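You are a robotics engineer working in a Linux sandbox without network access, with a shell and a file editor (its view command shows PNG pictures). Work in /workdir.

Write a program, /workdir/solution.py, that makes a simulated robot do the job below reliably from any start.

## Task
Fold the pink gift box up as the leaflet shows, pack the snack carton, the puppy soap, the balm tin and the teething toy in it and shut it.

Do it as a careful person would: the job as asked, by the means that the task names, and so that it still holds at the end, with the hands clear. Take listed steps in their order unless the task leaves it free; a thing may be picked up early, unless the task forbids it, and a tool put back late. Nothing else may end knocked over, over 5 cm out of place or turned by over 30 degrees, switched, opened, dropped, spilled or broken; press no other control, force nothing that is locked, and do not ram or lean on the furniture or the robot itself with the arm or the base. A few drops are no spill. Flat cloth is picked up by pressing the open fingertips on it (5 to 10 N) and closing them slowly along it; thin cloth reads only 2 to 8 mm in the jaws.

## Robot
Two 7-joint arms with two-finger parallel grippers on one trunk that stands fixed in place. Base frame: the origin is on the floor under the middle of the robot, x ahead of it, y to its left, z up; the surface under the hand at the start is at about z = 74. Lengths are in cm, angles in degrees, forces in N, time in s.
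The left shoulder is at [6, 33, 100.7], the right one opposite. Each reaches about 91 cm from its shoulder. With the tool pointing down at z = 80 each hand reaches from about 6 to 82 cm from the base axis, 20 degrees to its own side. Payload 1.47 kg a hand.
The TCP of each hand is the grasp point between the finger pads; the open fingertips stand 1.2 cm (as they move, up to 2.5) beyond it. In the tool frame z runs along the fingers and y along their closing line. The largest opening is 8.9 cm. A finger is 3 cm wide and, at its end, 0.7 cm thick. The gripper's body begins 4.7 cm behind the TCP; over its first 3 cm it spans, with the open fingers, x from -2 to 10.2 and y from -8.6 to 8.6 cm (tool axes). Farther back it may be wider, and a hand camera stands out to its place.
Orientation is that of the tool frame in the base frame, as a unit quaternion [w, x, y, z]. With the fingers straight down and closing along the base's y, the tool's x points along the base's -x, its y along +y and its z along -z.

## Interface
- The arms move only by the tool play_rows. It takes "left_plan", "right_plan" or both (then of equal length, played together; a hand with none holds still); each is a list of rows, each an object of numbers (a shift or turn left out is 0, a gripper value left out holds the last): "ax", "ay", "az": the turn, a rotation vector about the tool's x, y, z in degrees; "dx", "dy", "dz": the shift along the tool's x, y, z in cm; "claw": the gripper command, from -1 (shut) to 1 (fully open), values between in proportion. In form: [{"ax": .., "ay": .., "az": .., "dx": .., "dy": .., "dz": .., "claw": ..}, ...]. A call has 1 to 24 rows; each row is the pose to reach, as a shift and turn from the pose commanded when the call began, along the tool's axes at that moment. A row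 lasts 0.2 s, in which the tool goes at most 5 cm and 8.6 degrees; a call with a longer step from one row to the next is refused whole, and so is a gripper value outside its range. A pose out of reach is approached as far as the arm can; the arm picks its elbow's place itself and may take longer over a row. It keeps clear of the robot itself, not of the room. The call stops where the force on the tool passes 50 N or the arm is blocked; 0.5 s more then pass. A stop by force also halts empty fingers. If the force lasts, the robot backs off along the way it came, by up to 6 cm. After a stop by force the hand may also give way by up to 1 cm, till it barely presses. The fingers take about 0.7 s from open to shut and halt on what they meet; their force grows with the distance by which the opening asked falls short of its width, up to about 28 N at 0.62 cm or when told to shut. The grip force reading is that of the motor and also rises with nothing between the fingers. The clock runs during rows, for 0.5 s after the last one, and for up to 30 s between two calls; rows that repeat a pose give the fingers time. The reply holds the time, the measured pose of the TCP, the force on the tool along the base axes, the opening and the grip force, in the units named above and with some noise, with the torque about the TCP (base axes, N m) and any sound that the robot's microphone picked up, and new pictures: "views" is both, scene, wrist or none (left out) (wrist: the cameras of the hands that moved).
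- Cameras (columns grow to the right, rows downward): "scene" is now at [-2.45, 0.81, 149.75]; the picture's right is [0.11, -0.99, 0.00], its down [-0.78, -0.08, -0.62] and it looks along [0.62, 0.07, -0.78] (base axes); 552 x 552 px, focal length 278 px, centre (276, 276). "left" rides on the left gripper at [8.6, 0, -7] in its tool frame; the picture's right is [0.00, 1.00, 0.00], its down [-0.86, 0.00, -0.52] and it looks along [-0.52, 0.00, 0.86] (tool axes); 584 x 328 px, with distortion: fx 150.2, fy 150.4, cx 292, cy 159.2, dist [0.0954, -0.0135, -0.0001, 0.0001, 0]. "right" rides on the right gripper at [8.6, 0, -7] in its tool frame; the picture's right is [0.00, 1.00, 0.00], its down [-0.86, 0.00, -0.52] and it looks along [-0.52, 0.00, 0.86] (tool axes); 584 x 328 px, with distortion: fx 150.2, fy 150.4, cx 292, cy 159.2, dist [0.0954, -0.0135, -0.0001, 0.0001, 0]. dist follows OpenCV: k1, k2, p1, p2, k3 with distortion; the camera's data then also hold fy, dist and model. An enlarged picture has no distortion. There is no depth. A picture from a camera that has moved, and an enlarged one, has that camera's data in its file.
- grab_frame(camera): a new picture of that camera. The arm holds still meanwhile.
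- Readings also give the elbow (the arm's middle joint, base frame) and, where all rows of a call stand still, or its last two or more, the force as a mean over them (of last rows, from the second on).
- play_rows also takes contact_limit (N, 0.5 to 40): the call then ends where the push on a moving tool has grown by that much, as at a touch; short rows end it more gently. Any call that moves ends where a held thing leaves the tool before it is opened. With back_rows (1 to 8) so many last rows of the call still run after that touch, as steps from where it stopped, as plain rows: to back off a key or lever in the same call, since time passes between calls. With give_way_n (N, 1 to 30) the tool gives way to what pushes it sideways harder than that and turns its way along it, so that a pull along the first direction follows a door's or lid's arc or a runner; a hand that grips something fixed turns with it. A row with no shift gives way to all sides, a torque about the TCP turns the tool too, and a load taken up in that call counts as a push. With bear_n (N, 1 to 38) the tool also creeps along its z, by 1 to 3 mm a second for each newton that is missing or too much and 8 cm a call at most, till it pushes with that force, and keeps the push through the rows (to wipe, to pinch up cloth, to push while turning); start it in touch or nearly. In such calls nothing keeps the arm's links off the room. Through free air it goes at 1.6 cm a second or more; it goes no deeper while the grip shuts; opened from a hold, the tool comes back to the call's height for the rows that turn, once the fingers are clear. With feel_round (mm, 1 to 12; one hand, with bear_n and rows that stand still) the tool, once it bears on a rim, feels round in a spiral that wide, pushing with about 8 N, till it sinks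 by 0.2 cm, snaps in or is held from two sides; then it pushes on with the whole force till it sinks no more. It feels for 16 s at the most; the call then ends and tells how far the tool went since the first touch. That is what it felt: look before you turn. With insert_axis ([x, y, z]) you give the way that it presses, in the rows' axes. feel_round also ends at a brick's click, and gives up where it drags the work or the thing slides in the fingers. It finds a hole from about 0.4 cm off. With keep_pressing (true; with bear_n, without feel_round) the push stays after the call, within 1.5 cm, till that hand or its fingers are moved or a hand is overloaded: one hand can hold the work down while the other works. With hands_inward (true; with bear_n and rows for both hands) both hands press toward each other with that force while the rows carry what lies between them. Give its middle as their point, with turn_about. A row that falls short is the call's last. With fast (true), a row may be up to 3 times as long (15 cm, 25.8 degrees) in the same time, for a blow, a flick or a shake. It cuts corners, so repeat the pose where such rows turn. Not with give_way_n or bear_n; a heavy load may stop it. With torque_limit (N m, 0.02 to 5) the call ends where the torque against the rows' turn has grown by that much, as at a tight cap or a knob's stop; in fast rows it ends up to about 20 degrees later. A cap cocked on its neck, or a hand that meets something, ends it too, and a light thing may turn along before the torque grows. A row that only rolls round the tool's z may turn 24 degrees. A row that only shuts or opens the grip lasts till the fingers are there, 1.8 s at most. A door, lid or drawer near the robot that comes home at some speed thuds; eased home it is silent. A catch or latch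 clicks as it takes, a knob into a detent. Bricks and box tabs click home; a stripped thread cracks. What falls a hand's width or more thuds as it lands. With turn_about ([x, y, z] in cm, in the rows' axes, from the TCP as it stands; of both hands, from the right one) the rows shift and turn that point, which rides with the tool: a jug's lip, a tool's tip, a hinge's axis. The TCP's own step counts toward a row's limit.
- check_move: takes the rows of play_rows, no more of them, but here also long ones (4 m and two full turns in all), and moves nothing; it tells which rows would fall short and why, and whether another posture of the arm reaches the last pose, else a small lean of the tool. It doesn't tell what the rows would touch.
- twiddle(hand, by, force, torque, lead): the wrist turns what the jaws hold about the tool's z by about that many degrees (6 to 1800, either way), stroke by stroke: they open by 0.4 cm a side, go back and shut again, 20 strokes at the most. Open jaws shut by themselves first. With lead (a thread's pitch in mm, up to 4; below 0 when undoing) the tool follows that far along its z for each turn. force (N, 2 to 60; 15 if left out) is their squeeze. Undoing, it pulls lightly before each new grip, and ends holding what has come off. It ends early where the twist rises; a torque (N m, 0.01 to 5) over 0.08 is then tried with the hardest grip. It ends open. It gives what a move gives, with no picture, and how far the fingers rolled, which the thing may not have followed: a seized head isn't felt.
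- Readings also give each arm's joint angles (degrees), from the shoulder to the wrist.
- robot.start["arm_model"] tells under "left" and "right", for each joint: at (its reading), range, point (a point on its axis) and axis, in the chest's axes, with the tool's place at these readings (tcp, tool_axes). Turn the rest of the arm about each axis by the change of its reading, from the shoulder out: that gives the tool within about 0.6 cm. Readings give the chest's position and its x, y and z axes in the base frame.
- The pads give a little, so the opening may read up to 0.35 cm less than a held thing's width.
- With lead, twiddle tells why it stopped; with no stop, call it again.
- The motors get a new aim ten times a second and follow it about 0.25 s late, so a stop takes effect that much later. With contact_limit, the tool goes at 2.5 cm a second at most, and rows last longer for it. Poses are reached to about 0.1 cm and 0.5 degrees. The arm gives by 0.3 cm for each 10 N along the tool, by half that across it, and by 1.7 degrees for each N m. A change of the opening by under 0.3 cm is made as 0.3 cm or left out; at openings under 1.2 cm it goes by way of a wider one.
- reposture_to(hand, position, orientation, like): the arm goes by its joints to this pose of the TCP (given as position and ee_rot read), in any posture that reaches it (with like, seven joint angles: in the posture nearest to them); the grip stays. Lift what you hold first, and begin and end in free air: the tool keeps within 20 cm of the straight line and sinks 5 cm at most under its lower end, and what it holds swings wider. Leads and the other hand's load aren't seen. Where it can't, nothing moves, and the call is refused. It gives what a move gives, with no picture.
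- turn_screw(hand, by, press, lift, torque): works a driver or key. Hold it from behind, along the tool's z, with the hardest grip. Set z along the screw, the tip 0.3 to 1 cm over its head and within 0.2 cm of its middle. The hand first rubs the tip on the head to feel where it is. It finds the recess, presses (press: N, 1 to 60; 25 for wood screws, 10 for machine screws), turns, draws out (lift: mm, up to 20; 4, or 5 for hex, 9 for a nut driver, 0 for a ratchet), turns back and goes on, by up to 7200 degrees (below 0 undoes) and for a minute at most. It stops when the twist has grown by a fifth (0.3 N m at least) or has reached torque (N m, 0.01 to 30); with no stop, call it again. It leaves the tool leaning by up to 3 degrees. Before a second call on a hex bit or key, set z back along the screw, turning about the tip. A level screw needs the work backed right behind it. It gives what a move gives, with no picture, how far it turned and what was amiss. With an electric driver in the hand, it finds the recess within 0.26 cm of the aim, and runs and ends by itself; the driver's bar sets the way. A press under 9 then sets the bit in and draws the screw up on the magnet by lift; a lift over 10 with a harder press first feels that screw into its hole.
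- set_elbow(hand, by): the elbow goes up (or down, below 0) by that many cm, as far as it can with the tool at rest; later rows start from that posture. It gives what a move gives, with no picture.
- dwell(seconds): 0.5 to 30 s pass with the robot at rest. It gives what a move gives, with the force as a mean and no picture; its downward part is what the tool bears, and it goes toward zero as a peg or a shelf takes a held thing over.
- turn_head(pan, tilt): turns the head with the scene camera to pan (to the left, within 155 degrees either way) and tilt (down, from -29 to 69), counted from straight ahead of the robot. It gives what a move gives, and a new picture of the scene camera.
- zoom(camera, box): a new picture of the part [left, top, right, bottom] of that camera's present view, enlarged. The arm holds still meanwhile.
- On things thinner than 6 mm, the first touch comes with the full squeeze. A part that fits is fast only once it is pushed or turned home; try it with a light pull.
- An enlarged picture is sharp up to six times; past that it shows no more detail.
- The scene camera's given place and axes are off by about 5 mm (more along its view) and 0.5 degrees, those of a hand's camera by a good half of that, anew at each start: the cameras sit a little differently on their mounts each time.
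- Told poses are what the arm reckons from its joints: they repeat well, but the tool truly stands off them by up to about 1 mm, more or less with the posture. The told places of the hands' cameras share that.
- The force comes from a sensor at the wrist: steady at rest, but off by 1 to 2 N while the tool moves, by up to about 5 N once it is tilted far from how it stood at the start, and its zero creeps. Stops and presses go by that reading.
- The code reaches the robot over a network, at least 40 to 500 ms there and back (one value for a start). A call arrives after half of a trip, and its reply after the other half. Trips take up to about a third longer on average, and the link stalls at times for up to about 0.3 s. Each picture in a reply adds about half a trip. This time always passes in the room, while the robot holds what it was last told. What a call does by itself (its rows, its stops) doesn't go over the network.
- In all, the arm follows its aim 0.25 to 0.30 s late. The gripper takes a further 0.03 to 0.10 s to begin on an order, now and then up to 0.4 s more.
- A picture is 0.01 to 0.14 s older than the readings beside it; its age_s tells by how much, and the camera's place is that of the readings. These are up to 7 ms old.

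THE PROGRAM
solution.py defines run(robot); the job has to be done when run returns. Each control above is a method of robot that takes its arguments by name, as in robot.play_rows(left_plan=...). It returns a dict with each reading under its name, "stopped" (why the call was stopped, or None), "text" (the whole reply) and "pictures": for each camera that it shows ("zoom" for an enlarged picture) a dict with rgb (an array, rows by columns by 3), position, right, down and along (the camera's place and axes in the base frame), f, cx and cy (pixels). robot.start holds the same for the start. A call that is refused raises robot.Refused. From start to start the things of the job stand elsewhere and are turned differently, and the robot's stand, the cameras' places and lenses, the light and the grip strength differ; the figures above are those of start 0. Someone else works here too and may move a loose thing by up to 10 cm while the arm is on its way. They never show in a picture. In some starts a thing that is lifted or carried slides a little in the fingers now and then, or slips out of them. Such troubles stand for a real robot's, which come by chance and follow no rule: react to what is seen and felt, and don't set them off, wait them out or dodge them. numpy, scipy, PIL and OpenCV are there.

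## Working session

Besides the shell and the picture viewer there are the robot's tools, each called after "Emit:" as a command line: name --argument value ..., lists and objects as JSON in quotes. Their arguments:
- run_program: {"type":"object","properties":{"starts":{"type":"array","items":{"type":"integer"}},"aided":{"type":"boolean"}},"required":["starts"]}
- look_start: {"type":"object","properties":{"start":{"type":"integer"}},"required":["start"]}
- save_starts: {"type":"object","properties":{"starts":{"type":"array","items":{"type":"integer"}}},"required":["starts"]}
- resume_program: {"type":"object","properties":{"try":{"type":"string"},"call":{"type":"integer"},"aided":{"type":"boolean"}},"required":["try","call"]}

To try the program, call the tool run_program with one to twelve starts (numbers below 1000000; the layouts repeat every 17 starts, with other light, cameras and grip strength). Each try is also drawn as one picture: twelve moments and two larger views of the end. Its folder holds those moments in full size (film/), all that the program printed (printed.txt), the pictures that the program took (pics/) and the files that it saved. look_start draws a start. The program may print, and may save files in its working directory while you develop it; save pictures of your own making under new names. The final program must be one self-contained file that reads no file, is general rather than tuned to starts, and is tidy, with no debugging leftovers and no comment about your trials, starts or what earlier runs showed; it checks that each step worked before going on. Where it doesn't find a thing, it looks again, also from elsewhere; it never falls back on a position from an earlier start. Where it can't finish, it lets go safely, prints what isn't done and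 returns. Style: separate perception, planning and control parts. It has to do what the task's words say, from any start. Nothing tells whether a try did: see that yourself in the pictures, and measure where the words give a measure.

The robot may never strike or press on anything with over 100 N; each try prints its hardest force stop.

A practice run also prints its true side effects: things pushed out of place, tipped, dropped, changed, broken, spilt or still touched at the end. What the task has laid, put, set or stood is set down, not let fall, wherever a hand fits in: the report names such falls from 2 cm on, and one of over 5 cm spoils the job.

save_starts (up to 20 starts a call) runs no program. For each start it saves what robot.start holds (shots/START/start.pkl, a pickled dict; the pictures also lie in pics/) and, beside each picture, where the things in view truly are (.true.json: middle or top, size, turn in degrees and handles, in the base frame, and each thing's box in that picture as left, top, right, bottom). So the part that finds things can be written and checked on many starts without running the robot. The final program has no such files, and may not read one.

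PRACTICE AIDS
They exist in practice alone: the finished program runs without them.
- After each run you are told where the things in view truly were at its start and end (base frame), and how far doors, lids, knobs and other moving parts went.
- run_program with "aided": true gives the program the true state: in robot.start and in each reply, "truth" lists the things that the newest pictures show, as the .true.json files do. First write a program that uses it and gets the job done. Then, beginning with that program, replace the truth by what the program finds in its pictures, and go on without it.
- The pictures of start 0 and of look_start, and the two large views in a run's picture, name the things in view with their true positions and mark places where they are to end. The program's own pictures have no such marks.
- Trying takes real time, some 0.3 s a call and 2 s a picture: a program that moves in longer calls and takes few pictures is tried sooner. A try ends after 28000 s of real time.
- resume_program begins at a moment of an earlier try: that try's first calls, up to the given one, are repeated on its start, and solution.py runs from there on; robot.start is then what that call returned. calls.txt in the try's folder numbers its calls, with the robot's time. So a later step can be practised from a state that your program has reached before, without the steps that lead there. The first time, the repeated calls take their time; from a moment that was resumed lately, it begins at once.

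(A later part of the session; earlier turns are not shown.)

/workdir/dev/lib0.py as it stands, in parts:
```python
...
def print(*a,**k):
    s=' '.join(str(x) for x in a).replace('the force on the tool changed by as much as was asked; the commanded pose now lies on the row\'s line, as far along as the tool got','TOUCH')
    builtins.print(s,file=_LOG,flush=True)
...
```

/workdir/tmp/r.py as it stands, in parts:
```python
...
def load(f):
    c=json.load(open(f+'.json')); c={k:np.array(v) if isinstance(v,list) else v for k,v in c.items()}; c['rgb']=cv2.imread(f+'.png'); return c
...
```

```bash
cd /workdir; cat dev/addon.py dev/x1.py dev/x2.py mk tmp/res.py tmp/off.py tmp/sm tmp/lg tmp/ed.py; ls runs | tail -12
```

```text
# ---------------- dev add-on
import inspect, pickle, builtins, traceback, time
np.set_printoptions(precision=2, suppress=True, linewidth=200)
_LOG=open('log.txt','w'); _CL=open('detail.txt','w'); _PK=open('views.pkl','wb')
def log(*a): s=' '.join(map(str,a)); builtins.print(s,file=_LOG,flush=True); builtins.print('#',s,file=_CL,flush=True)
class D: n=0; T={}; A={}; bench=None; view=None; USE_TRUTH=False
_NM={'front wall':'front','back wall':'back','lid':'lid','tuck flap':'flap'}
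for s_ in('right','left'):
    for a_,b_ in(('front ear',)*2,('back ear',)*2,('outer wall','outer'),('wall top','top'),('inner wall','inner'),('lid wing','wing')): _NM[s_+' '+a_]=s_+' '+b_
def short(n): return n if ' ' not in n else n[0].upper()+''.join(w[0] for w in n.split()[1:])
def caller():
    f=inspect.currentframe(); o=[]
    while f:
        if type(f.f_locals.get('self')).__name__ in('Bench','Folder','Packer','Closer') and f.f_code.co_name not in('move','shift','run','<lambda>','_track','roll','<genexpr>'): o.append(f.f_code.co_name)
        f=f.f_back
    return '.'.join(o[::-1])
_call0=Link.call
def _call(self,control,**k):
    try: r=_call0(self,control,**k)
    except self.robot.Refused as e: D.n+=1; log(D.n,caller(),'REFUSED',str(e)[:200]); raise
    D.n+=1; ch=[]
    for t in r.get('truth') or []:
        o=D.T.get(t['name']); D.T[t['name']]=t
        if 'now' in t:
            n=_NM[t['name'][14:]]
            if abs(t['now']-D.A.get(n,0))>1.4: ch.append('%s=%.0f'%(short(n),t['now'])); D.A[n]=t['now']
        elif o and 'centre' in t and (norm(vec(*o['centre'])-t['centre'])>.11 or o.get('tilt')!=t.get('tilt')): ch.append('%s(%s,%s,%s y%d t%s)'%(t['name'].split()[-1],*t['centre'],t['yaw'],t.get('tilt')))
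    skip=('stops so far','t:','left_','right_','chest','head pan','left joints allow','right joints allow')
    ex=' | '.join(l for l in r['text'].split('\n') if l and not l.startswith(skip)) if control!='zoom' else ''
    ex=ex.replace("the force on the tool changed by as much as was asked; the commanded pose now lies on the row's line, as far along as the tool got",'TOUCH').replace('; the commanded pose is now the measured one','')
    h='left' if 'left_plan' in k else 'right' if 'right_plan' in k else k.get('hand')
    if control!='zoom': builtins.print(D.n,caller(),*([h[0].upper(),'F%.0f,%.0f,%.0f'%tuple(r[h+'_ft_force']),'w%.2f'%r[h+'_width']] if h else [control]),*ch,*(['|'+','.join('%d'%q for q in r[h+'_joint angles'])] if h else []),file=_CL,flush=True)
    if ex: log(D.n,caller(),ex[:150])
    return r
Link.call=_call
_move0=Hand.move
def _move(self,way,*a,**k):
    way=list(way); goal=self._rows(way,4,7.5)[-1]; ok=_move0(self,way,*a,**k); e=norm(self.pose().p-goal.p); er=norm(to_turn(self.pose().R.T@goal.R))
    if ok and 'bear_n' not in k and (e>1.2 or er>5): log(D.n,caller(),self.name,'SHORT %.1f cm %.0f deg'%(e,er),self.reading('joint angles').round())
    return ok
Hand.move=_move
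_look0=Link.look
def _look(self,name,*a,**k):
    v=D.view=_look0(self,name,*a,**k); b=D.bench
    pickle.dump(dict(n=D.n,who=caller(),name=name,hull=v.hull,cams={n:dict(c.__dict__) for n,c in self.cameras.items()},state=b and b.box and b.box.state,edge=b and b.edge and b.edge.place(),work=b and b.work and b.work.place(),truth=dict(D.T),hands={s:tuple(h.pose()) for s,h in self.hands.items()}),_PK); _PK.flush()
    return v
Link.look=_look
def boxerr(box):
    t=D.T.get('pink gift box')
    return 'e(%.2f %.2f %.1f)'%(*(box.origin[:2]-t['centre'][:2]),wrap(box.yaw-t['yaw'])) if t else ''
_track0=Bench.track
def _track(self,*u,**k):
    b=_track0(self,*u,**k); w=self.work or b; tr={_NM[n[14:]]:t['now'] for n,t in D.T.items() if 'now' in t}
    an=['%s=%.0f%s'%(short(n),b[n],'/%.0f'%tr[n] if n in tr else '') for n in BLANK.names[1:] if n in u or (n in tr and abs(tr[n]-b[n])>5 and n in b.loose_creases())]
    log(D.n,caller(),'%.1f %.1f %.1f'%(*w.to_local(b.origin)[:2],wrap(b.yaw-w.yaw)),boxerr(b),'%.2f'%_ag0(b,D.view),*an)
    return b
Bench.track=_track
_init0=Bench.__init__
def _init(self,*a): _init0(self,*a); D.bench=self
Bench.__init__=_init
_ag0=agreement
def agreement(box,view):
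    a=_ag0(box,view)
    if a<.8: log(D.n,caller(),'NOFIT',view.camera.name,'%.2f'%a,boxerr(box))
    return a
_survey0=Bench.survey
def _survey(self):
    _survey0(self); log('edge %.1f %.1f work'%(self.edge.origin[0],self.edge.yaw),self.work.origin[:2],boxerr(self.box))
    cv2.imwrite('clutter.png',np.clip(self.clutter.distances*40,0,255).astype(np.uint8)[::-1,::-1])
Bench.survey=_survey
def print(*a): log('PRINT',*a); builtins.print(*a)
def guarded(f):
    def run(robot):
        try: f(robot)
        except Exception: log(traceback.format_exc()[-900:])
        log('END calls',D.n,'t',D.bench and D.bench.link.readings['t'])
    return run
_fg0=find_good
def find_good(good,view,chart):
    g=_fg0(good,view,chart); t=D.T.get(good.name)
    log(D.n,caller(),good.name.split()[1],*([g.on,D.bench.box.to_local(g.frame.origin)[:2]]+(['e',g.frame.origin[:2]-t['centre'][:2],'%.0f'%wrap(g.frame.yaw-t['yaw'],180)] if t else []) if g else ['NOT FOUND']))
    return g
_holds0=Packer.holds
def _holds(self): builtins.print('   grip',self.hand.reading('gripper_force'),self.hand.pose().w,file=_CL); return _holds0(self)
Packer.holds=_holds
run=guarded(run)
@guarded
def run(robot):
    b=resume(robot); b.work=Frame(**b.box.place()); Packer(b).run(); Closer(b).run()
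#!/bin/bash
# mk            -> clean final solution;  mk x1 [x2..] -> with dev add-on and dev/x1.py
cd /workdir; cat src/*.py > solution.py
if [ -n "$1" ]; then cat dev/addon.py >> solution.py; for f in "$@"; do cat dev/$f.py >> solution.py; done; fi
python3 -m py_compile solution.py && wc -l solution.py
exec(open('/workdir/tmp/off.py').read())
run,n=sys.argv[1],int(sys.argv[2])
R=load(run); k=max(i for i in R if i<=n); r=R[k]
box=Box(r['state'])
if r['name']=='scene': box=fit_box(box,[view(r)])
L=lambda v: v.tolist() if hasattr(v,'tolist') else v
cams={n:{a:L(b) for a,b in c.items()} for n,c in r['cams'].items()}
src=open('/workdir/dev/lib0.py').read(); G={}; exec(src.split('import builtins')[0],G)
work=r.get('work') or dict(x=Frame(**r['edge']).to_base((2,2,0))[0],y=Frame(**r['edge']).to_base((2,2,0))[1],yaw=r['edge']['yaw'])
F=lambda d:{a:float(b) for a,b in d.items()}
open('/workdir/dev/state.py','w').write('''
def resume(robot):
    CAMS=%r
    s=dict(robot.dwell(seconds=.5)); s['arm_model']=%r; s['chest position']=[0,0,100.7]
    class Rb:
        start=s
        def __getattr__(self,a): return getattr(robot,a)
    l=Link.__new__(Link); l.robot=Rb(); l.readings=s; l.hands={side:Hand(l,side) for side in HAND}; l.cameras={}; D.n=%d
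    for n,c in CAMS.items():
        l.cameras[n]=Camera.__new__(Camera); l.cameras[n].__dict__.update({a:np.array(b) if isinstance(b,list) else b for a,b in c.items()})
    for h in l.hands.values():
        if h.aim.w<1.2: h.aim=h.aim._replace(w=0)
    l.head=Pose(np.array(%r),np.array(%r))
    b=Bench(l); b.box=Box(%r); b.edge=Frame(**%r); b.work=Frame(**%r); b.track(); return b
'''%(cams,G['MODEL'],n+1,*[L(x) for x in view([x for x in R.values() if x['name']=='scene'][0]).told[:2]],F(box.state),F(r['edge']),F(work)))
print(k,r['who'],{a:round(b,1) for a,b in F(box.state).items() if abs(b)>2})
import pickle,json,glob,time,sys
exec(''.join(open(f).read() for f in sorted(glob.glob('/workdir/src/*.py'))))
np.set_printoptions(precision=2,suppress=True,linewidth=200)
def load(run):
    d='/workdir/runs/'+run; f=open(d+'/views.pkl','rb'); o=[]
    while True:
        try: o.append(pickle.load(f))
        except Exception: break
    P=sorted(glob.glob(d+'/pics/*_zoom.png'),key=lambda p:int(p.split('/')[-1].split('_')[0]))[-len(o):]
    for r,p in zip(o,P): r['file']=p
    return {r['n']:r for r in o}
def view(r,fresh=False,cam=None):
    c=cam
    if c is None:
        c=Camera.__new__(Camera); c.__dict__.update(r['cams'][r['name']])
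        if fresh: c.grey=None
    p=json.load(open(r['file'][:-4]+'.json')); p['rgb']=cv2.imread(r['file'])[...,::-1]
    v=View(c,p,r['hull']); v.raw=p['rgb']; return v
def overlay(v,box=None,pink=False,tag=''):
    im=cv2.cvtColor((v.pink*255).astype(np.uint8),cv2.COLOR_GRAY2BGR) if pink else np.clip(v.raw*(170/v.camera.grey),0,255).astype(np.uint8)[...,::-1].copy()
    if box is not None:
        e=Edges(box,v); e.support(.3)
        for p,o in zip(e.pixels,e.offsets): cv2.circle(im,tuple(np.round(p*8).astype(int)),12,(0,0,255) if np.isnan(o) else (0,200,0),-1,cv2.LINE_AA,3)
    cv2.putText(im,str(tag),(5,22),0,.8,(0,255,255),2); return im
def save(ims,cols=3,size=552):
    ims=[cv2.resize(i,(size,size*i.shape[0]//i.shape[1]),interpolation=cv2.INTER_AREA) for i in ims]; h=max(i.shape[0] for i in ims)
    ims=[np.pad(i,((0,h-i.shape[0]),(0,0),(0,0))) for i in ims]
    while len(ims)%cols: ims.append(ims[0]*0)
    cv2.imwrite('/workdir/tmp/a.png',np.vstack([np.hstack(ims[i:i+cols]) for i in range(0,len(ims),cols)]))
_G={}; exec(open('/workdir/dev/lib0.py').read().split('import builtins')[0],_G)
ARM={s:Arm(s,_G['MODEL'][HAND[s]],vec(0,0,100.7)) for s in HAND}
#!/bin/bash
# sm NNN : short summary of each start of a run (only the unusual lines)
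for d in /workdir/runs/$1_*; do echo "== $(basename $d)"; python3 - $d <<'P'
import sys,re,collections
seen=collections.Counter()
for l in open(sys.argv[1]+'/log.txt'):
    l=l.rstrip(); w=l.split()
    if not w or l.startswith('  '): continue
    who=w[1] if len(w)>1 else ''
    if 'left the tool' in l and not who.startswith('pack'): continue
    if 'TOUCH' in l and (who.endswith('touch_side_edge') or who=='pack.lay'): continue
    m=re.search(r'SHORT ([\d.]+) cm (\d+)',l)
    if m and float(m[1])<2.6 and int(m[2])<6: continue
    if 'heard: click, click' in l and 'lock' in who: continue
    m=re.search(r'e\((\S+) (\S+) (\S+)\) (\S+)(.*)',l) or re.search(r'\d -?\d+\.\d -?\d+\.\d ()()() (\d\.\d\d)(.*)',l)
    if m and 'NOFIT' not in l:
        bad=m[1] and seen['cal'] and (max(abs(float(m[1])),abs(float(m[2])))>.25 or abs(float(m[3]))>1.1)
        if who.startswith('start_back'): seen['cal']=1
        if not bad:
            if who in('set_back_wall','set_front_wall','fold_ear','straighten_back_wall','fold_wing','fold_flap','shut_lid','start_back_wall','lock_side'): print(' '.join(x.split('/')[0] for x in m[5].split()[-1:]),end=' ')
            elif who.startswith('realign.fetch.pinch'): print('REALIGN',*w[2:5],end=' ')
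            continue
    m=re.search(r' e \[ *(\S+) +(\S+) *\]',l)
    if m and max(abs(float(m[1])),abs(float(m[2])))<(.35 if 'approach' in who else .9): continue
    if not m and re.search(r'(board|box) \[',l): continue
    print('\n'+l[:130].replace('stopped in ','').replace(', approached as far as the arm can',''),end=' ')
print()
P
done | grep -v '^$'
#!/bin/bash
# lg run [from-line-pattern]
grep -v -e "left the tool" -e '^  ' -e '^$' /workdir/runs/$1/log.txt | cut -c1-${CUT:-140} | sed 's/slide_blank/sb/; s/stopped in row/row/; s/ (the readings are from after the stop)//'
def sub(path,*pairs):
    path='/workdir/src/'+{'a':'a_geometry','b':'b_models','c':'c_perception','e':'e_planning','g':'g_control'}[path]+'.py' if len(path)==1 else path
    s=open(path).read()
    for a,b in zip(pairs[::2],pairs[1::2]):
        if '@@@' in a:
            x,y=a.split('@@@'); assert s.count(x)==1,(s.count(x),x); i=s.index(x); j=s.index(y,i+len(x)) if y else len(s); s=s[:i]+b+s[j:]
        else:
            assert s.count(a)==1,(s.count(a),a); s=s.replace(a,b)
    open(path,'w').write(s)
041_start5
042_start5
043_start0
043_start1
043_start12
043_start15
043_start6
043_start8
044_start0
044_start1
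044_start12
044_start15
```

```bash
cd /workdir; tmp/lg 044_start15 | cut -c1-220 | tail -60
```

```text
104 set_front_wall 1.2 0.3 -3.9 e(-0.01 -0.04 0.1) 0.99 front=92/91
113 fold_ear 1.2 0.3 -4.0 e(0.02 -0.04 -0.0) 0.98 Rbe=87/87
122 fold_ear 1.2 0.3 -4.0 e(0.01 -0.03 -0.0) 0.98 Rfe=90/91
125  left SHORT 1.3 cm 1 deg [ -1.  -1.   3. 143.  37.  45.  61.]
128  1.0 0.1 -3.9 e(-0.00 -0.02 0.1) 0.98
132 realign.fetch.pinch_front.hover 1.0 0.1 -3.9 e(-0.01 -0.01 0.1) 0.96
135 realign.fetch 1.0 0.1 -3.7 e(-0.02 0.02 0.3) 0.90
141 realign.fetch -0.0 0.1 0.2 e(-0.01 0.04 0.2) 0.99
143 hold.hover -0.0 0.1 0.2 e(-0.01 0.03 0.2) 0.99
146 hold -0.2 0.3 0.1 e(-0.04 0.01 0.1) 0.98
155 fold_ear -0.3 0.3 0.2 e(0.03 -0.02 0.2) 0.97 Lbe=90/89
164 fold_ear -0.3 0.4 0.1 e(-0.04 -0.07 0.1) 0.97 Lfe=91/91
169 straighten_back_wall -0.4 0.4 0.1 e(-0.01 -0.05 0.1) 0.98 back=89/90 Rw=4/-2
173 roll_side.touch_side_edge row 11 (left hand): TOUCH
189 lock_side heard: click, click
191 lock_side -0.5 0.5 0.1 e(-0.02 0.03 0.1) 0.97 Rw=4/-1
198  -0.5 0.5 -0.2 e(0.03 -0.03 -0.2) 0.99
201  -0.5 0.5 -0.1 e(0.04 -0.04 -0.1) 0.99
205 roll_side.touch_side_edge row 13 (right hand): TOUCH
220 lock_side heard: click, click
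222 lock_side -0.4 0.6 0.2 e(0.09 -0.07 0.2) 0.96
225 lock_side right SHORT 1.3 cm 1 deg [ 94.  26. -41. 118.   7.  34.  52.]
239  -0.1 -0.0 -0.1 e(-0.03 0.00 -0.1) 0.99
243 pack.search carton board [29.93 28.61] e [-0.19  0.01] 4
247 pack.approach carton board [29.74 28.62] e [-0.18  0.2 ] 0
255 pack.lay -0.1 -0.0 -0.1 e(-0.03 -0.00 -0.1) 0.99
258 pack.lay row 4 (right hand): TOUCH
263 pack.is_packed carton box [3.38 2.31] e [0.37 0.02] 0
266 pack.search soap board [25.58 35.59] e [ 0.31 -0.05] -1
268 pack.approach soap board [25.43 35.26] e [-0.02  0.1 ] 5
274 pack.lay -0.1 0.0 -0.1 e(0.00 0.03 -0.1) 0.99
277 pack.lay row 4 (right hand): TOUCH
282 pack.is_packed soap box [-3.19  3.65] e [0.26 0.01] 15
285 pack.search tin board [26.91 21.89] e [ 0.35 -0.12] 53
287 pack.approach tin board [26.79 21.5 ] e [-0.04 -0.  ] 53
293 pack.lay -0.1 0.0 -0.1 e(0.01 -0.00 -0.1) 0.99
296 pack.lay row 4 (right hand): TOUCH
301 pack.is_packed tin box [-3.97 -1.13] e [0.09 0.07] 30
304 pack.search toy board [31.33 15.63] e [-0.01 -0.06] 8
308 pack.approach toy board [31.35 15.75] e [ 0.11 -0.08] 1
315 pack.lay -0.1 -0.0 -0.1 e(-0.01 -0.01 -0.1) 0.99
318 pack.lay row 4 (right hand): TOUCH
323 pack.is_packed toy box [ 2.71 -3.08] e [0.3  0.09] -2
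330 hold_front.pinch_front.hover -0.1 0.0 -0.2 e(0.00 0.01 -0.2) 0.96
334 hold_front -0.2 0.0 -0.7 e(-0.06 0.08 -0.7) 0.94
343 fold_wing -0.1 0.2 -0.9 e(-0.04 0.03 0.1) 0.92 Lw=103/172
344 release_front row 1 (right hand): the force on the tool passed its limit at 50 N
350 hold_front.pinch_front.hover -0.0 0.1 -0.6 e(-0.08 -0.05 0.4) 0.94
354 hold_front -0.1 0.2 -0.6 e(-0.11 -0.04 -0.6) 0.91
363 fold_flap -0.1 0.2 -0.8 e(-0.07 0.08 0.2) 0.95 flap=119/48
372 fold_wing 0.0 0.3 -0.4 e(-0.05 -0.13 -0.4) 0.95 flap=131/48 Rw=89/172
380 fold_wing -0.1 0.2 -0.4 e(-0.07 0.01 -0.4) 0.96 flap=140/48 Rw=131/172
381 release_front left SHORT 1.4 cm 1 deg [ 37.   7. -15. 147.  22.  26.  91.]
382 release_front left SHORT 1.4 cm 1 deg [ 36.  -4. -17. 146.  12.  36.  99.]
385 shut_lid.back_up -0.1 0.2 -0.3 e(-0.10 0.01 -0.3) 0.98 flap=144/48 Rw=134/103
402 shut_lid.track.measure NOFIT right 0.69 e(0.09 -0.11 -1.0)
404 shut_lid.track.measure NOFIT right 0.31 e(10.90 35.48 -10.2)
404 shut_lid -0.8 0.4 -6.0 e(0.09 -0.11 -1.0) 0.34 lid=91/-1 flap=93/46 Rw=134/103
PRINT The gift box is folded, packed and shut.
END calls 405 t 994.1
```

```bash
cd /workdir; sed -n '/^330 /,$p' runs/044_start15/detail.txt | grep -v '^#' | cut -c1-170
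```

```text
(no output)
```

View /workdir/runs/044_start15/film.png

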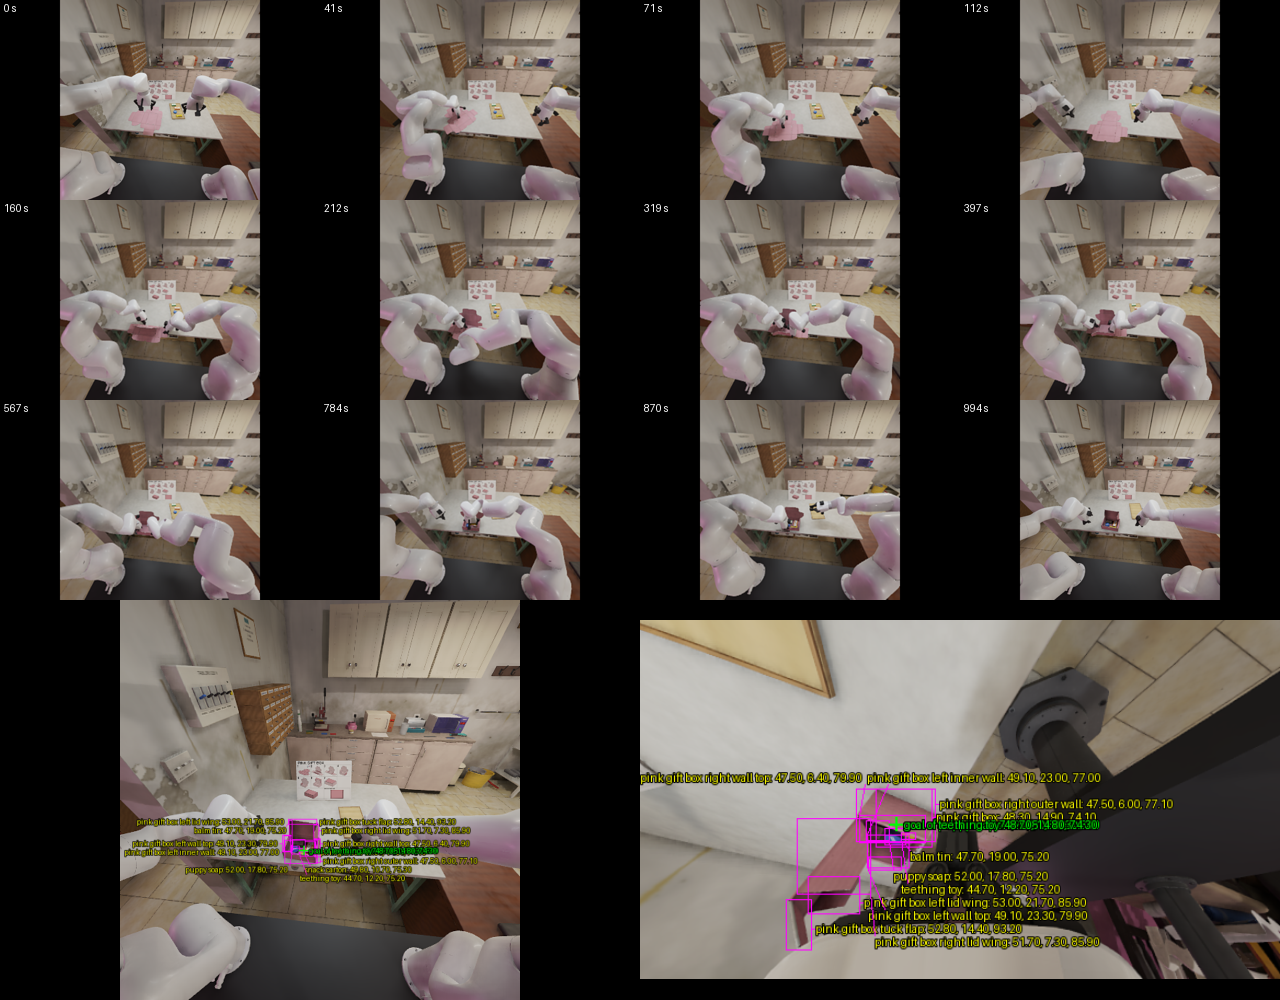

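```bash
cd /workdir; awk '$1>=331' runs/044_start15/detail.txt | grep -v '^#' | grep -v '^ ' | cut -c1-170; ls runs/044_start15
```

```text
331 hold_front.pinch_front R F-0,0,0 w2.39 |60,28,-12,111,19,35,125
332 hold_front.pinch_front R F0,0,0 w0.28 |60,28,-12,111,19,35,125
333 hold_front R F-0,-1,13 w0.28 tin(46.9,18.2,75.2 y-60 t0) |60,28,-11,111,19,35,125
335 fold_wing.reposture L F-1,-1,0 w0.00 |-1,21,-18,100,48,83,52
336 fold_wing.reposture L F-1,-1,0 w1.27 |-2,21,-18,100,48,83,52
337 fold_wing L F-0,-1,0 w1.27 |1,23,-15,107,52,72,48
338 fold_wing L F-1,2,1 w4.03 Lw=122 |6,13,-12,122,54,64,48
339 fold_wing L F-1,1,1 w1.52 Lw=157 lid=-0 |7,14,-12,121,55,64,50
340 fold_wing L F-2,2,2 w0.71 Lw=172 |7,15,-11,120,55,64,50
341 fold_wing dwell
342 fold_wing L F-0,-1,1 w5.80 |-3,13,-19,112,45,81,47
344 release_front R F-0,-0,0 w2.08 soap(51.6,17.3,75.2 y-91 t0) toy(44.8,11.2,75.2 y90 t0) |60,29,-11,112,20,33,124
345 release_front R F-0,-0,0 w2.39 |61,22,-13,112,16,40,127
346  R F-0,0,0 w2.39 Lw=102 |55,6,-17,131,13,39,118
347 hold_front.pinch_front.reposture L F-0,-0,0 w5.80 |29,-16,-25,148,1,45,93
348 hold_front.pinch_front.reposture L F-0,-0,0 w2.39 |29,-16,-24,147,1,46,93
349 hold_front.pinch_front.hover.travel L F-0,-0,0 w2.39 |37,-3,-17,145,11,36,100
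351 hold_front.pinch_front L F-0,-0,0 w2.39 |37,4,-16,146,19,27,94
352 hold_front.pinch_front L F-1,0,2 w0.28 |37,4,-16,146,18,27,94
353 hold_front L F-2,1,14 w0.31 |37,4,-16,146,19,27,93
355 fold_flap.reposture R F-0,0,0 w2.39 |25,13,-20,119,83,74,47
356 fold_flap.reposture R F-0,0,0 w3.01 |25,13,-20,120,83,74,46
357 fold_flap R F-0,0,0 w3.01 |36,23,-13,111,95,62,48
358 fold_flap R F-0,0,1 w0.28 flap=3 |36,23,-13,111,95,62,48
359 fold_flap R F-1,1,2 w0.31 flap=94 |42,24,-14,130,138,75,-71
360 fold_flap R F0,0,2 w0.28 flap=55 |40,17,-11,125,123,56,-22
361 fold_flap R F-0,0,0 w3.01 flap=48 |40,17,-11,125,123,56,-22
362 fold_flap R F-0,0,0 w3.01 |29,7,-18,136,106,65,-18
364 fold_wing.reposture R F-0,0,0 w3.01 |33,19,-21,105,61,61,71
365 fold_wing.reposture R F-0,0,0 w1.27 |33,18,-21,106,60,60,71
366 fold_wing R F0,0,0 w1.27 |35,27,-16,104,68,54,66
367 fold_wing R F-0,-2,0 w4.09 Rw=124 |40,23,-12,111,71,46,68
368 fold_wing R F-1,-1,-0 w1.64 Rw=156 |41,25,-12,108,70,45,69
369 fold_wing R F-1,-2,1 w0.71 Rw=172 lid=-2 |40,26,-12,107,70,46,70
370 fold_wing dwell
371 fold_wing R F-0,0,0 w5.83 |32,9,-18,120,60,56,67
373 fold_wing.reposture R F-0,0,0 w5.83 Rw=102 |34,11,-16,116,60,54,71
374 fold_wing.reposture R F-0,0,0 w5.83 |34,11,-16,116,60,54,71
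375 fold_wing R F-0,-0,0 w5.83 |36,21,-11,113,69,47,66
376 fold_wing R F-1,0,-0 w1.64 Rw=154 |38,25,-10,107,68,45,71
377 fold_wing R F-1,-2,2 w0.71 Rw=172 |38,26,-10,106,68,46,71
378 fold_wing dwell
379 fold_wing R F-0,0,0 w5.80 |30,9,-16,119,59,56,68
381 release_front L F0,-0,0 w2.39 |36,6,-15,146,22,26,90
382 release_front L F0,0,0 w2.39 |35,-4,-17,146,11,36,98
383 shut_lid.back_up.reposture R F-0,0,0 w5.83 Rw=103 |24,33,-16,96,62,74,-20
384 shut_lid.back_up.reposture R F-0,0,0 w0.00 |24,33,-16,96,62,74,-20
386 shut_lid.back_up R F0,0,0 w0.00 |32,50,-9,83,71,62,-18
387 shut_lid.back_up R F0,-0,0 w0.00 box(48.1,14.1,74.2 y-91 t0) carton(49.7,10.1,75.3 y178 t0) soap(51.5,17.3,75.2 y-91 t0) tin(47.0,18.2,75.2 y-61 t0) toy(44.6,11.2,75.
388 shut_lid.straddle_lid L F0,0,0 w2.39 box(48.1,14.2,74.1 y-91 t0) |32,-16,-14,137,4,57,105
389 shut_lid.straddle_lid L F-0,0,1 w0.00 box(48.0,14.1,74.4 y-91 t3) carton(49.8,10.1,75.5 y178 t3) soap(51.5,17.3,75.4 y-92 t3) tin(47.0,18.2,75.5 y-61 t3) toy(44.6,11.
390 shut_lid.straddle_lid L F-0,-0,1 w4.96 box(47.7,14.8,75.4 y-97 t13) carton(49.3,10.6,76.1 y172 t13) soap(51.6,17.6,75.8 y-97 t13) tin(47.3,18.9,76.7 y-67 t13) toy(44.
391 shut_lid.straddle_lid L F-1,-0,2 w4.09 box(47.5,14.9,74.5 y-97 t4) carton(49.0,10.6,75.5 y172 t4) soap(51.4,17.6,75.4 y-97 t4) tin(47.1,19.0,75.6 y-67 t4) toy(43.9,12
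392 shut_lid L F0,0,0 w3.75 box(47.6,14.8,74.1 y-97 t0) carton(49.0,10.6,75.3 y172 t0) soap(51.4,17.6,75.2 y-97 t0) tin(47.1,19.0,75.2 y-67 t0) toy(43.9,12.3,75.2 y84 t0)
393 shut_lid L F0,0,0 w5.15 |34,0,-6,147,-15,14,132
394 shut_lid L F1,-0,1 w5.89 |34,-1,-5,150,-19,13,137
395 shut_lid L F-1,-1,4 w6.04 box(47.9,14.8,74.1 y-97 t0) carton(49.3,10.6,75.3 y172 t0) soap(51.6,17.7,75.2 y-97 t0) tin(47.3,19.0,75.2 y-66 t0) toy(44.2,12.3,75.2 y85 t
396 shut_lid L F0,0,0 w5.92 box(48.3,14.9,74.1 y-95 t0) carton(49.8,10.7,75.3 y173 t0) soap(52.0,17.8,75.2 y-95 t0) tin(47.7,19.0,75.2 y-65 t0) toy(44.7,12.2,75.2 y86 t0)
397 shut_lid dwell
398 shut_lid L F0,-0,0 w5.89 |40,-15,-8,153,-18,24,136
399 shut_lid L F0,-0,0 w5.89 |27,-41,-28,158,-21,42,105
400 shut_lid R F-0,0,0 w0.00 |24,38,-13,95,64,70,-22
401 shut_lid R F-0,0,0 w8.87 |44,6,-20,128,57,44,71
405 park.travel R F-1,0,0 w0.00 |43,-10,-17,142,15,40,80
calls.txt
clutter.png
detail.txt
film.png
log.txt
printed.txt
solution.py
views.pkl
```

```bash
cd /workdir; tail -5 runs/042_start5/log.txt | cut -c1-160; grep -h fold_ear runs/044_start1/detail.txt | grep -v '^#' | sed -n 1,34p | cut -c1-90; grep -h 'click' runs/04[34]_*/log.txt | cut -c1-80; cat runs/044_start15/printed.txt | cut -c1-300; grep -n "click" runs/044_start15/calls.txt | head -3
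```

```text
  File "solution.py", line 1247, in insist
    raise Unfinished(f'could not {what}')
<run_path>.Unfinished: could not shut the lid

END calls 399 t 888.7
120 fold_ear.travel R F0,0,0 w0.00 |7,36,10,90,32,59,97
121 fold_ear R F0,0,-0 w0.00 |14,51,10,78,32,52,100
122 fold_ear R F0,-0,0 w0.00 Rbe=112 |35,33,12,116,59,-4,82
123 fold_ear R F-1,0,-0 w0.00 Rbe=148 |82,46,-39,106,36,17,124
124 fold_ear dwell
125 fold_ear R F0,0,0 w0.00 Rbe=88 |10,35,32,117,66,1,66
126 fold_ear R F-0,0,0 w0.00 |8,16,28,129,63,12,74
127 fold_ear R F0,0,-0 w0.00 |-1,3,25,139,69,24,61
129 fold_ear.travel R F0,0,0 w1.29 |32,12,17,133,0,16,148
130 fold_ear R F0,-0,0 w1.29 |37,22,11,133,-4,5,151
131 fold_ear R F0,-1,-0 w4.01 Rfe=116 front=84 |35,33,10,105,-5,38,148
132 fold_ear R F-1,1,2 w1.90 Rfe=154 front=92 |37,34,10,101,-6,41,149
133 fold_ear dwell
134 fold_ear R F0,0,-0 w5.13 Rfe=92 front=88 |31,30,12,114,-2,28,143
135 fold_ear R F0,0,0 w5.13 |27,18,15,115,0,40,142
136 fold_ear R F0,0,-0 w5.13 |20,4,14,131,7,38,129
162 fold_ear.travel L F0,1,-1 w0.00 |-11,48,-7,65,29,91,66
163 fold_ear L F0,1,-2 w0.00 |-4,52,-5,73,31,78,68
164 fold_ear L F0,3,-1 w0.00 Lbe=114 back=90 |-4,17,4,134,69,27,27
165 fold_ear L F0,2,0 w0.00 Lbe=149 back=88 |9,19,8,136,71,0,34
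166 fold_ear dwell
167 fold_ear L F0,2,-1 w0.00 Lbe=89 back=84 |-8,23,0,125,56,44,35
168 fold_ear L F0,2,-1 w0.00 |-11,13,-4,125,47,54,40
169 fold_ear L F0,2,-1 w0.00 |-19,18,-9,115,41,65,35
171 fold_ear.travel L F0,1,-0 w1.29 |-1,-13,1,157,33,34,61
172 fold_ear L F0,1,-0 w1.29 |2,1,0,156,51,22,44
173 fold_ear L F0,1,-0 w4.01 Lfe=113 front=84 |15,11,-7,139,11,29,87
174 fold_ear L F1,0,1 w2.07 Lfe=151 front=89 |17,10,-7,139,9,30,91
175 fold_ear dwell box(52.4,18.4,74.1 y-90 t0)
176 fold_ear L F0,0,-0 w5.13 Lfe=90 |9,11,-6,141,20,28,75
177 fold_ear L F-0,0,0 w5.13 |9,-1,-8,138,12,43,81
178 fold_ear L F-0,0,0 w5.13 |2,0,-15,134,11,47,68
180 fold_ear.travel L F-0,1,-0 w1.33 |8,-12,-11,155,29,33,63
181 fold_ear L F0,1,-0 w1.33 |12,3,-11,153,50,24,44
189 lock_side heard: click, click
220 lock_side heard: click, click
The gift box is folded, packed and shut.
```

```bash
cd /workdir; cat tmp/dry.py; python3 - <<'P'
import pickle
s=pickle.load(open('/workdir/shots/5/start.pkl','rb')); print(s.keys())
P
```

```text
# kinematic dry run with stubbed perception: python3 tmp/dry.py 1 5 ...
exec(open('/workdir/tmp/off.py').read())
import inspect
def who():
    f=inspect.currentframe(); o=[]
    while f:
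        if type(f.f_locals.get('self')).__name__ in('Bench','Folder','Packer','Closer') and f.f_code.co_name not in('move','shift','run','<lambda>'): o.append(f.f_code.co_name)
        f=f.f_back
    return '.'.join(o[::-1])
class Fake:
    class Refused(Exception): pass
    def __init__(s,n):
        s.start=pickle.load(open('/workdir/shots/%d/start.pkl'%n,'rb')); s.r={k:v for k,v in s.start.items() if k!='pictures'}; s.r['t']=0; s.n=0; s.seen=set()
        s.arm={h:Arm(sd,s.start['arm_model'][h],vec(*s.start['chest position'])) for sd,h in HAND.items()}
    def set(s,h,q,w=None):
        P=s.arm[h].forward(q)[0]; s.r[h+'_joint angles']=q; s.r[h+'_position']=P.p; s.r[h+'_ee_rot']=np.roll(Rotation.from_matrix(P.R).as_quat(),1); s.r[h+'_gripper_force']=10
        if w is not None: s.r[h+'_width']=w
    def note(s,*a):
        if (who(),a[:2]) not in s.seen: s.seen.add((who(),a[:2])); print('  ',s.n,who(),*a)
    def play_rows(s,left_plan=None,right_plan=None,**k):
        h='left' if left_plan else 'right'; rows=left_plan or right_plan; q=np.array(s.r[h+'_joint angles']); A=s.arm[h]; P=A.forward(q)[0]; s.n+=1
        lp,lR=np.zeros(3),np.eye(3); text=''; stop=None; assert len(rows)<=24
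        json.dumps([rows,k])
        for i,r in enumerate(rows):
            d=vec(r['dx'],r['dy'],r['dz']); R=from_turn(vec(r['ax'],r['ay'],r['az']))
            if norm(d-lp)>5 or norm(to_turn(lR.T@R))>8.6: raise Exception('step')
            lp,lR=d,R; G=Pose(P.p+P.R@d,P.R@R); q2=A.solve(G,q,0); w=(r['claw']+1)/2*OPEN
            if q2 is None: text='out of reach'; s.note(h,'unreachable',G.p,q.round())
            else: q=q2
            if abs(q[6])>165 or abs(q[0])>160: s.note(h,'near limit',q.round())
            low=(G.p+(tip_corners(w)+tip_depth(w)*Z)@G.R.T)[:,2].min()
            if low<TABLE-.05 and G.p[0]>EDGE-1.5: s.note(h,'below table',G.p)
            W=who()
            if w<.1 and ('lock_side' in W or 'pinch_side' in W): w=.95
            if w<.1 and 'pinch_front' in W: w=.27
            if 'pick' in W or 'lay' in W: w+=.3*any(abs(w+.35-x.width)<.02 for x in SLOTS)
            s.set(h,q,w); s.r['t']+=.2
            if k.get('contact_limit')==1.5 and i==12: stop='touch'; text='stopped in row 13'; break
        s.r['t']+=.9
        return {**s.r,'text':text+' click','stopped':stop}
    def reposture_to(s,hand,like,**k): s.swing(hand,np.array(like)); s.set(hand,np.array(like)); s.n+=1; s.r['t']+=4; return {**s.r,'text':'','stopped':None}
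    def swing(s,h,q1):
        q0=np.array(s.r[h+'_joint angles']); P=np.array([s.arm[h].forward(q0+(q1-q0)*t)[0].p for t in np.linspace(0,1,11)]); dev=norm(P-np.linspace(P[0],P[-1],11)).max(); sink=min(P[0,2],P[-1,2])-P[:,2].min()
        if (dev>9 or sink>1.5) and 'survey' not in who(): s.note(h,'swing %.0f sink %.1f'%(dev,sink),q0.round(),q1.round())
    def dwell(s,seconds): s.r['t']+=seconds; s.n+=1; return {**s.r,'text':'','stopped':None}
    def zoom(s,camera,box): s.n+=1; return {'pictures':{'zoom':s.start['pictures']['scene']},'text':''}
def measure_box(b,v,u): return b.changed({n:max(b[n],30) for n in u if n=='back'})
def agreement(b,v): return 1
Clutter.distance=lambda s,p: np.full(p.shape[:-1],9.)
def find_table_edge(v): return Frame(EDGE,20,-90)
def fit_box(b,*a,**k): return b
for n in map(int,sys.argv[1:]):
    T={t['name']:t for t in (lambda j:j if isinstance(j,list) else j['things'])(json.load(open(glob.glob('/workdir/shots/%d/pics/*scene.true.json'%n)[0])))}
    def search_box(b,v): t=T['pink gift box']; return b.changed(dict(x=t['centre'][0],y=t['centre'][1],yaw=t['yaw']))
    def find_good(g,v,c):
        t=T[g.name]
        if 'is_packed' in who() or 'inspect' in who():
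            s=[s for s in SLOTS if s.good is g][0]; m=c.points.mean(axis=(0,1)); return Sighting(Frame(m[0]+s.v,m[1]-s.u,-90+(s.across or 0),74.26),'box')
        return Sighting(Frame(*t['centre'][:2],t['yaw'],74.8),'board')
    EDGE={0:45.5,1:50.4}.get(n,39.6); r=Fake(n); print('start',n); run(r); print('  calls',r.n,'t %.0f'%r.r['t'])
dict_keys(['stopped', 'text', 't', 'left_position', 'left_ee_rot', 'left_ft_force', 'left_wrist_torque', 'left_width', 'left_gripper_force', 'left_joint angles', 'left_elbow', 'right_position', 'right_ee_rot', 'right_ft_force', 'right_wrist_torque', 'right_width', 'right_gripper_force', 'right_joint angles', 'right_elbow', 'chest position', 'chest axes', 'head pan, tilt', 'pictures', 'arm_model'])
```

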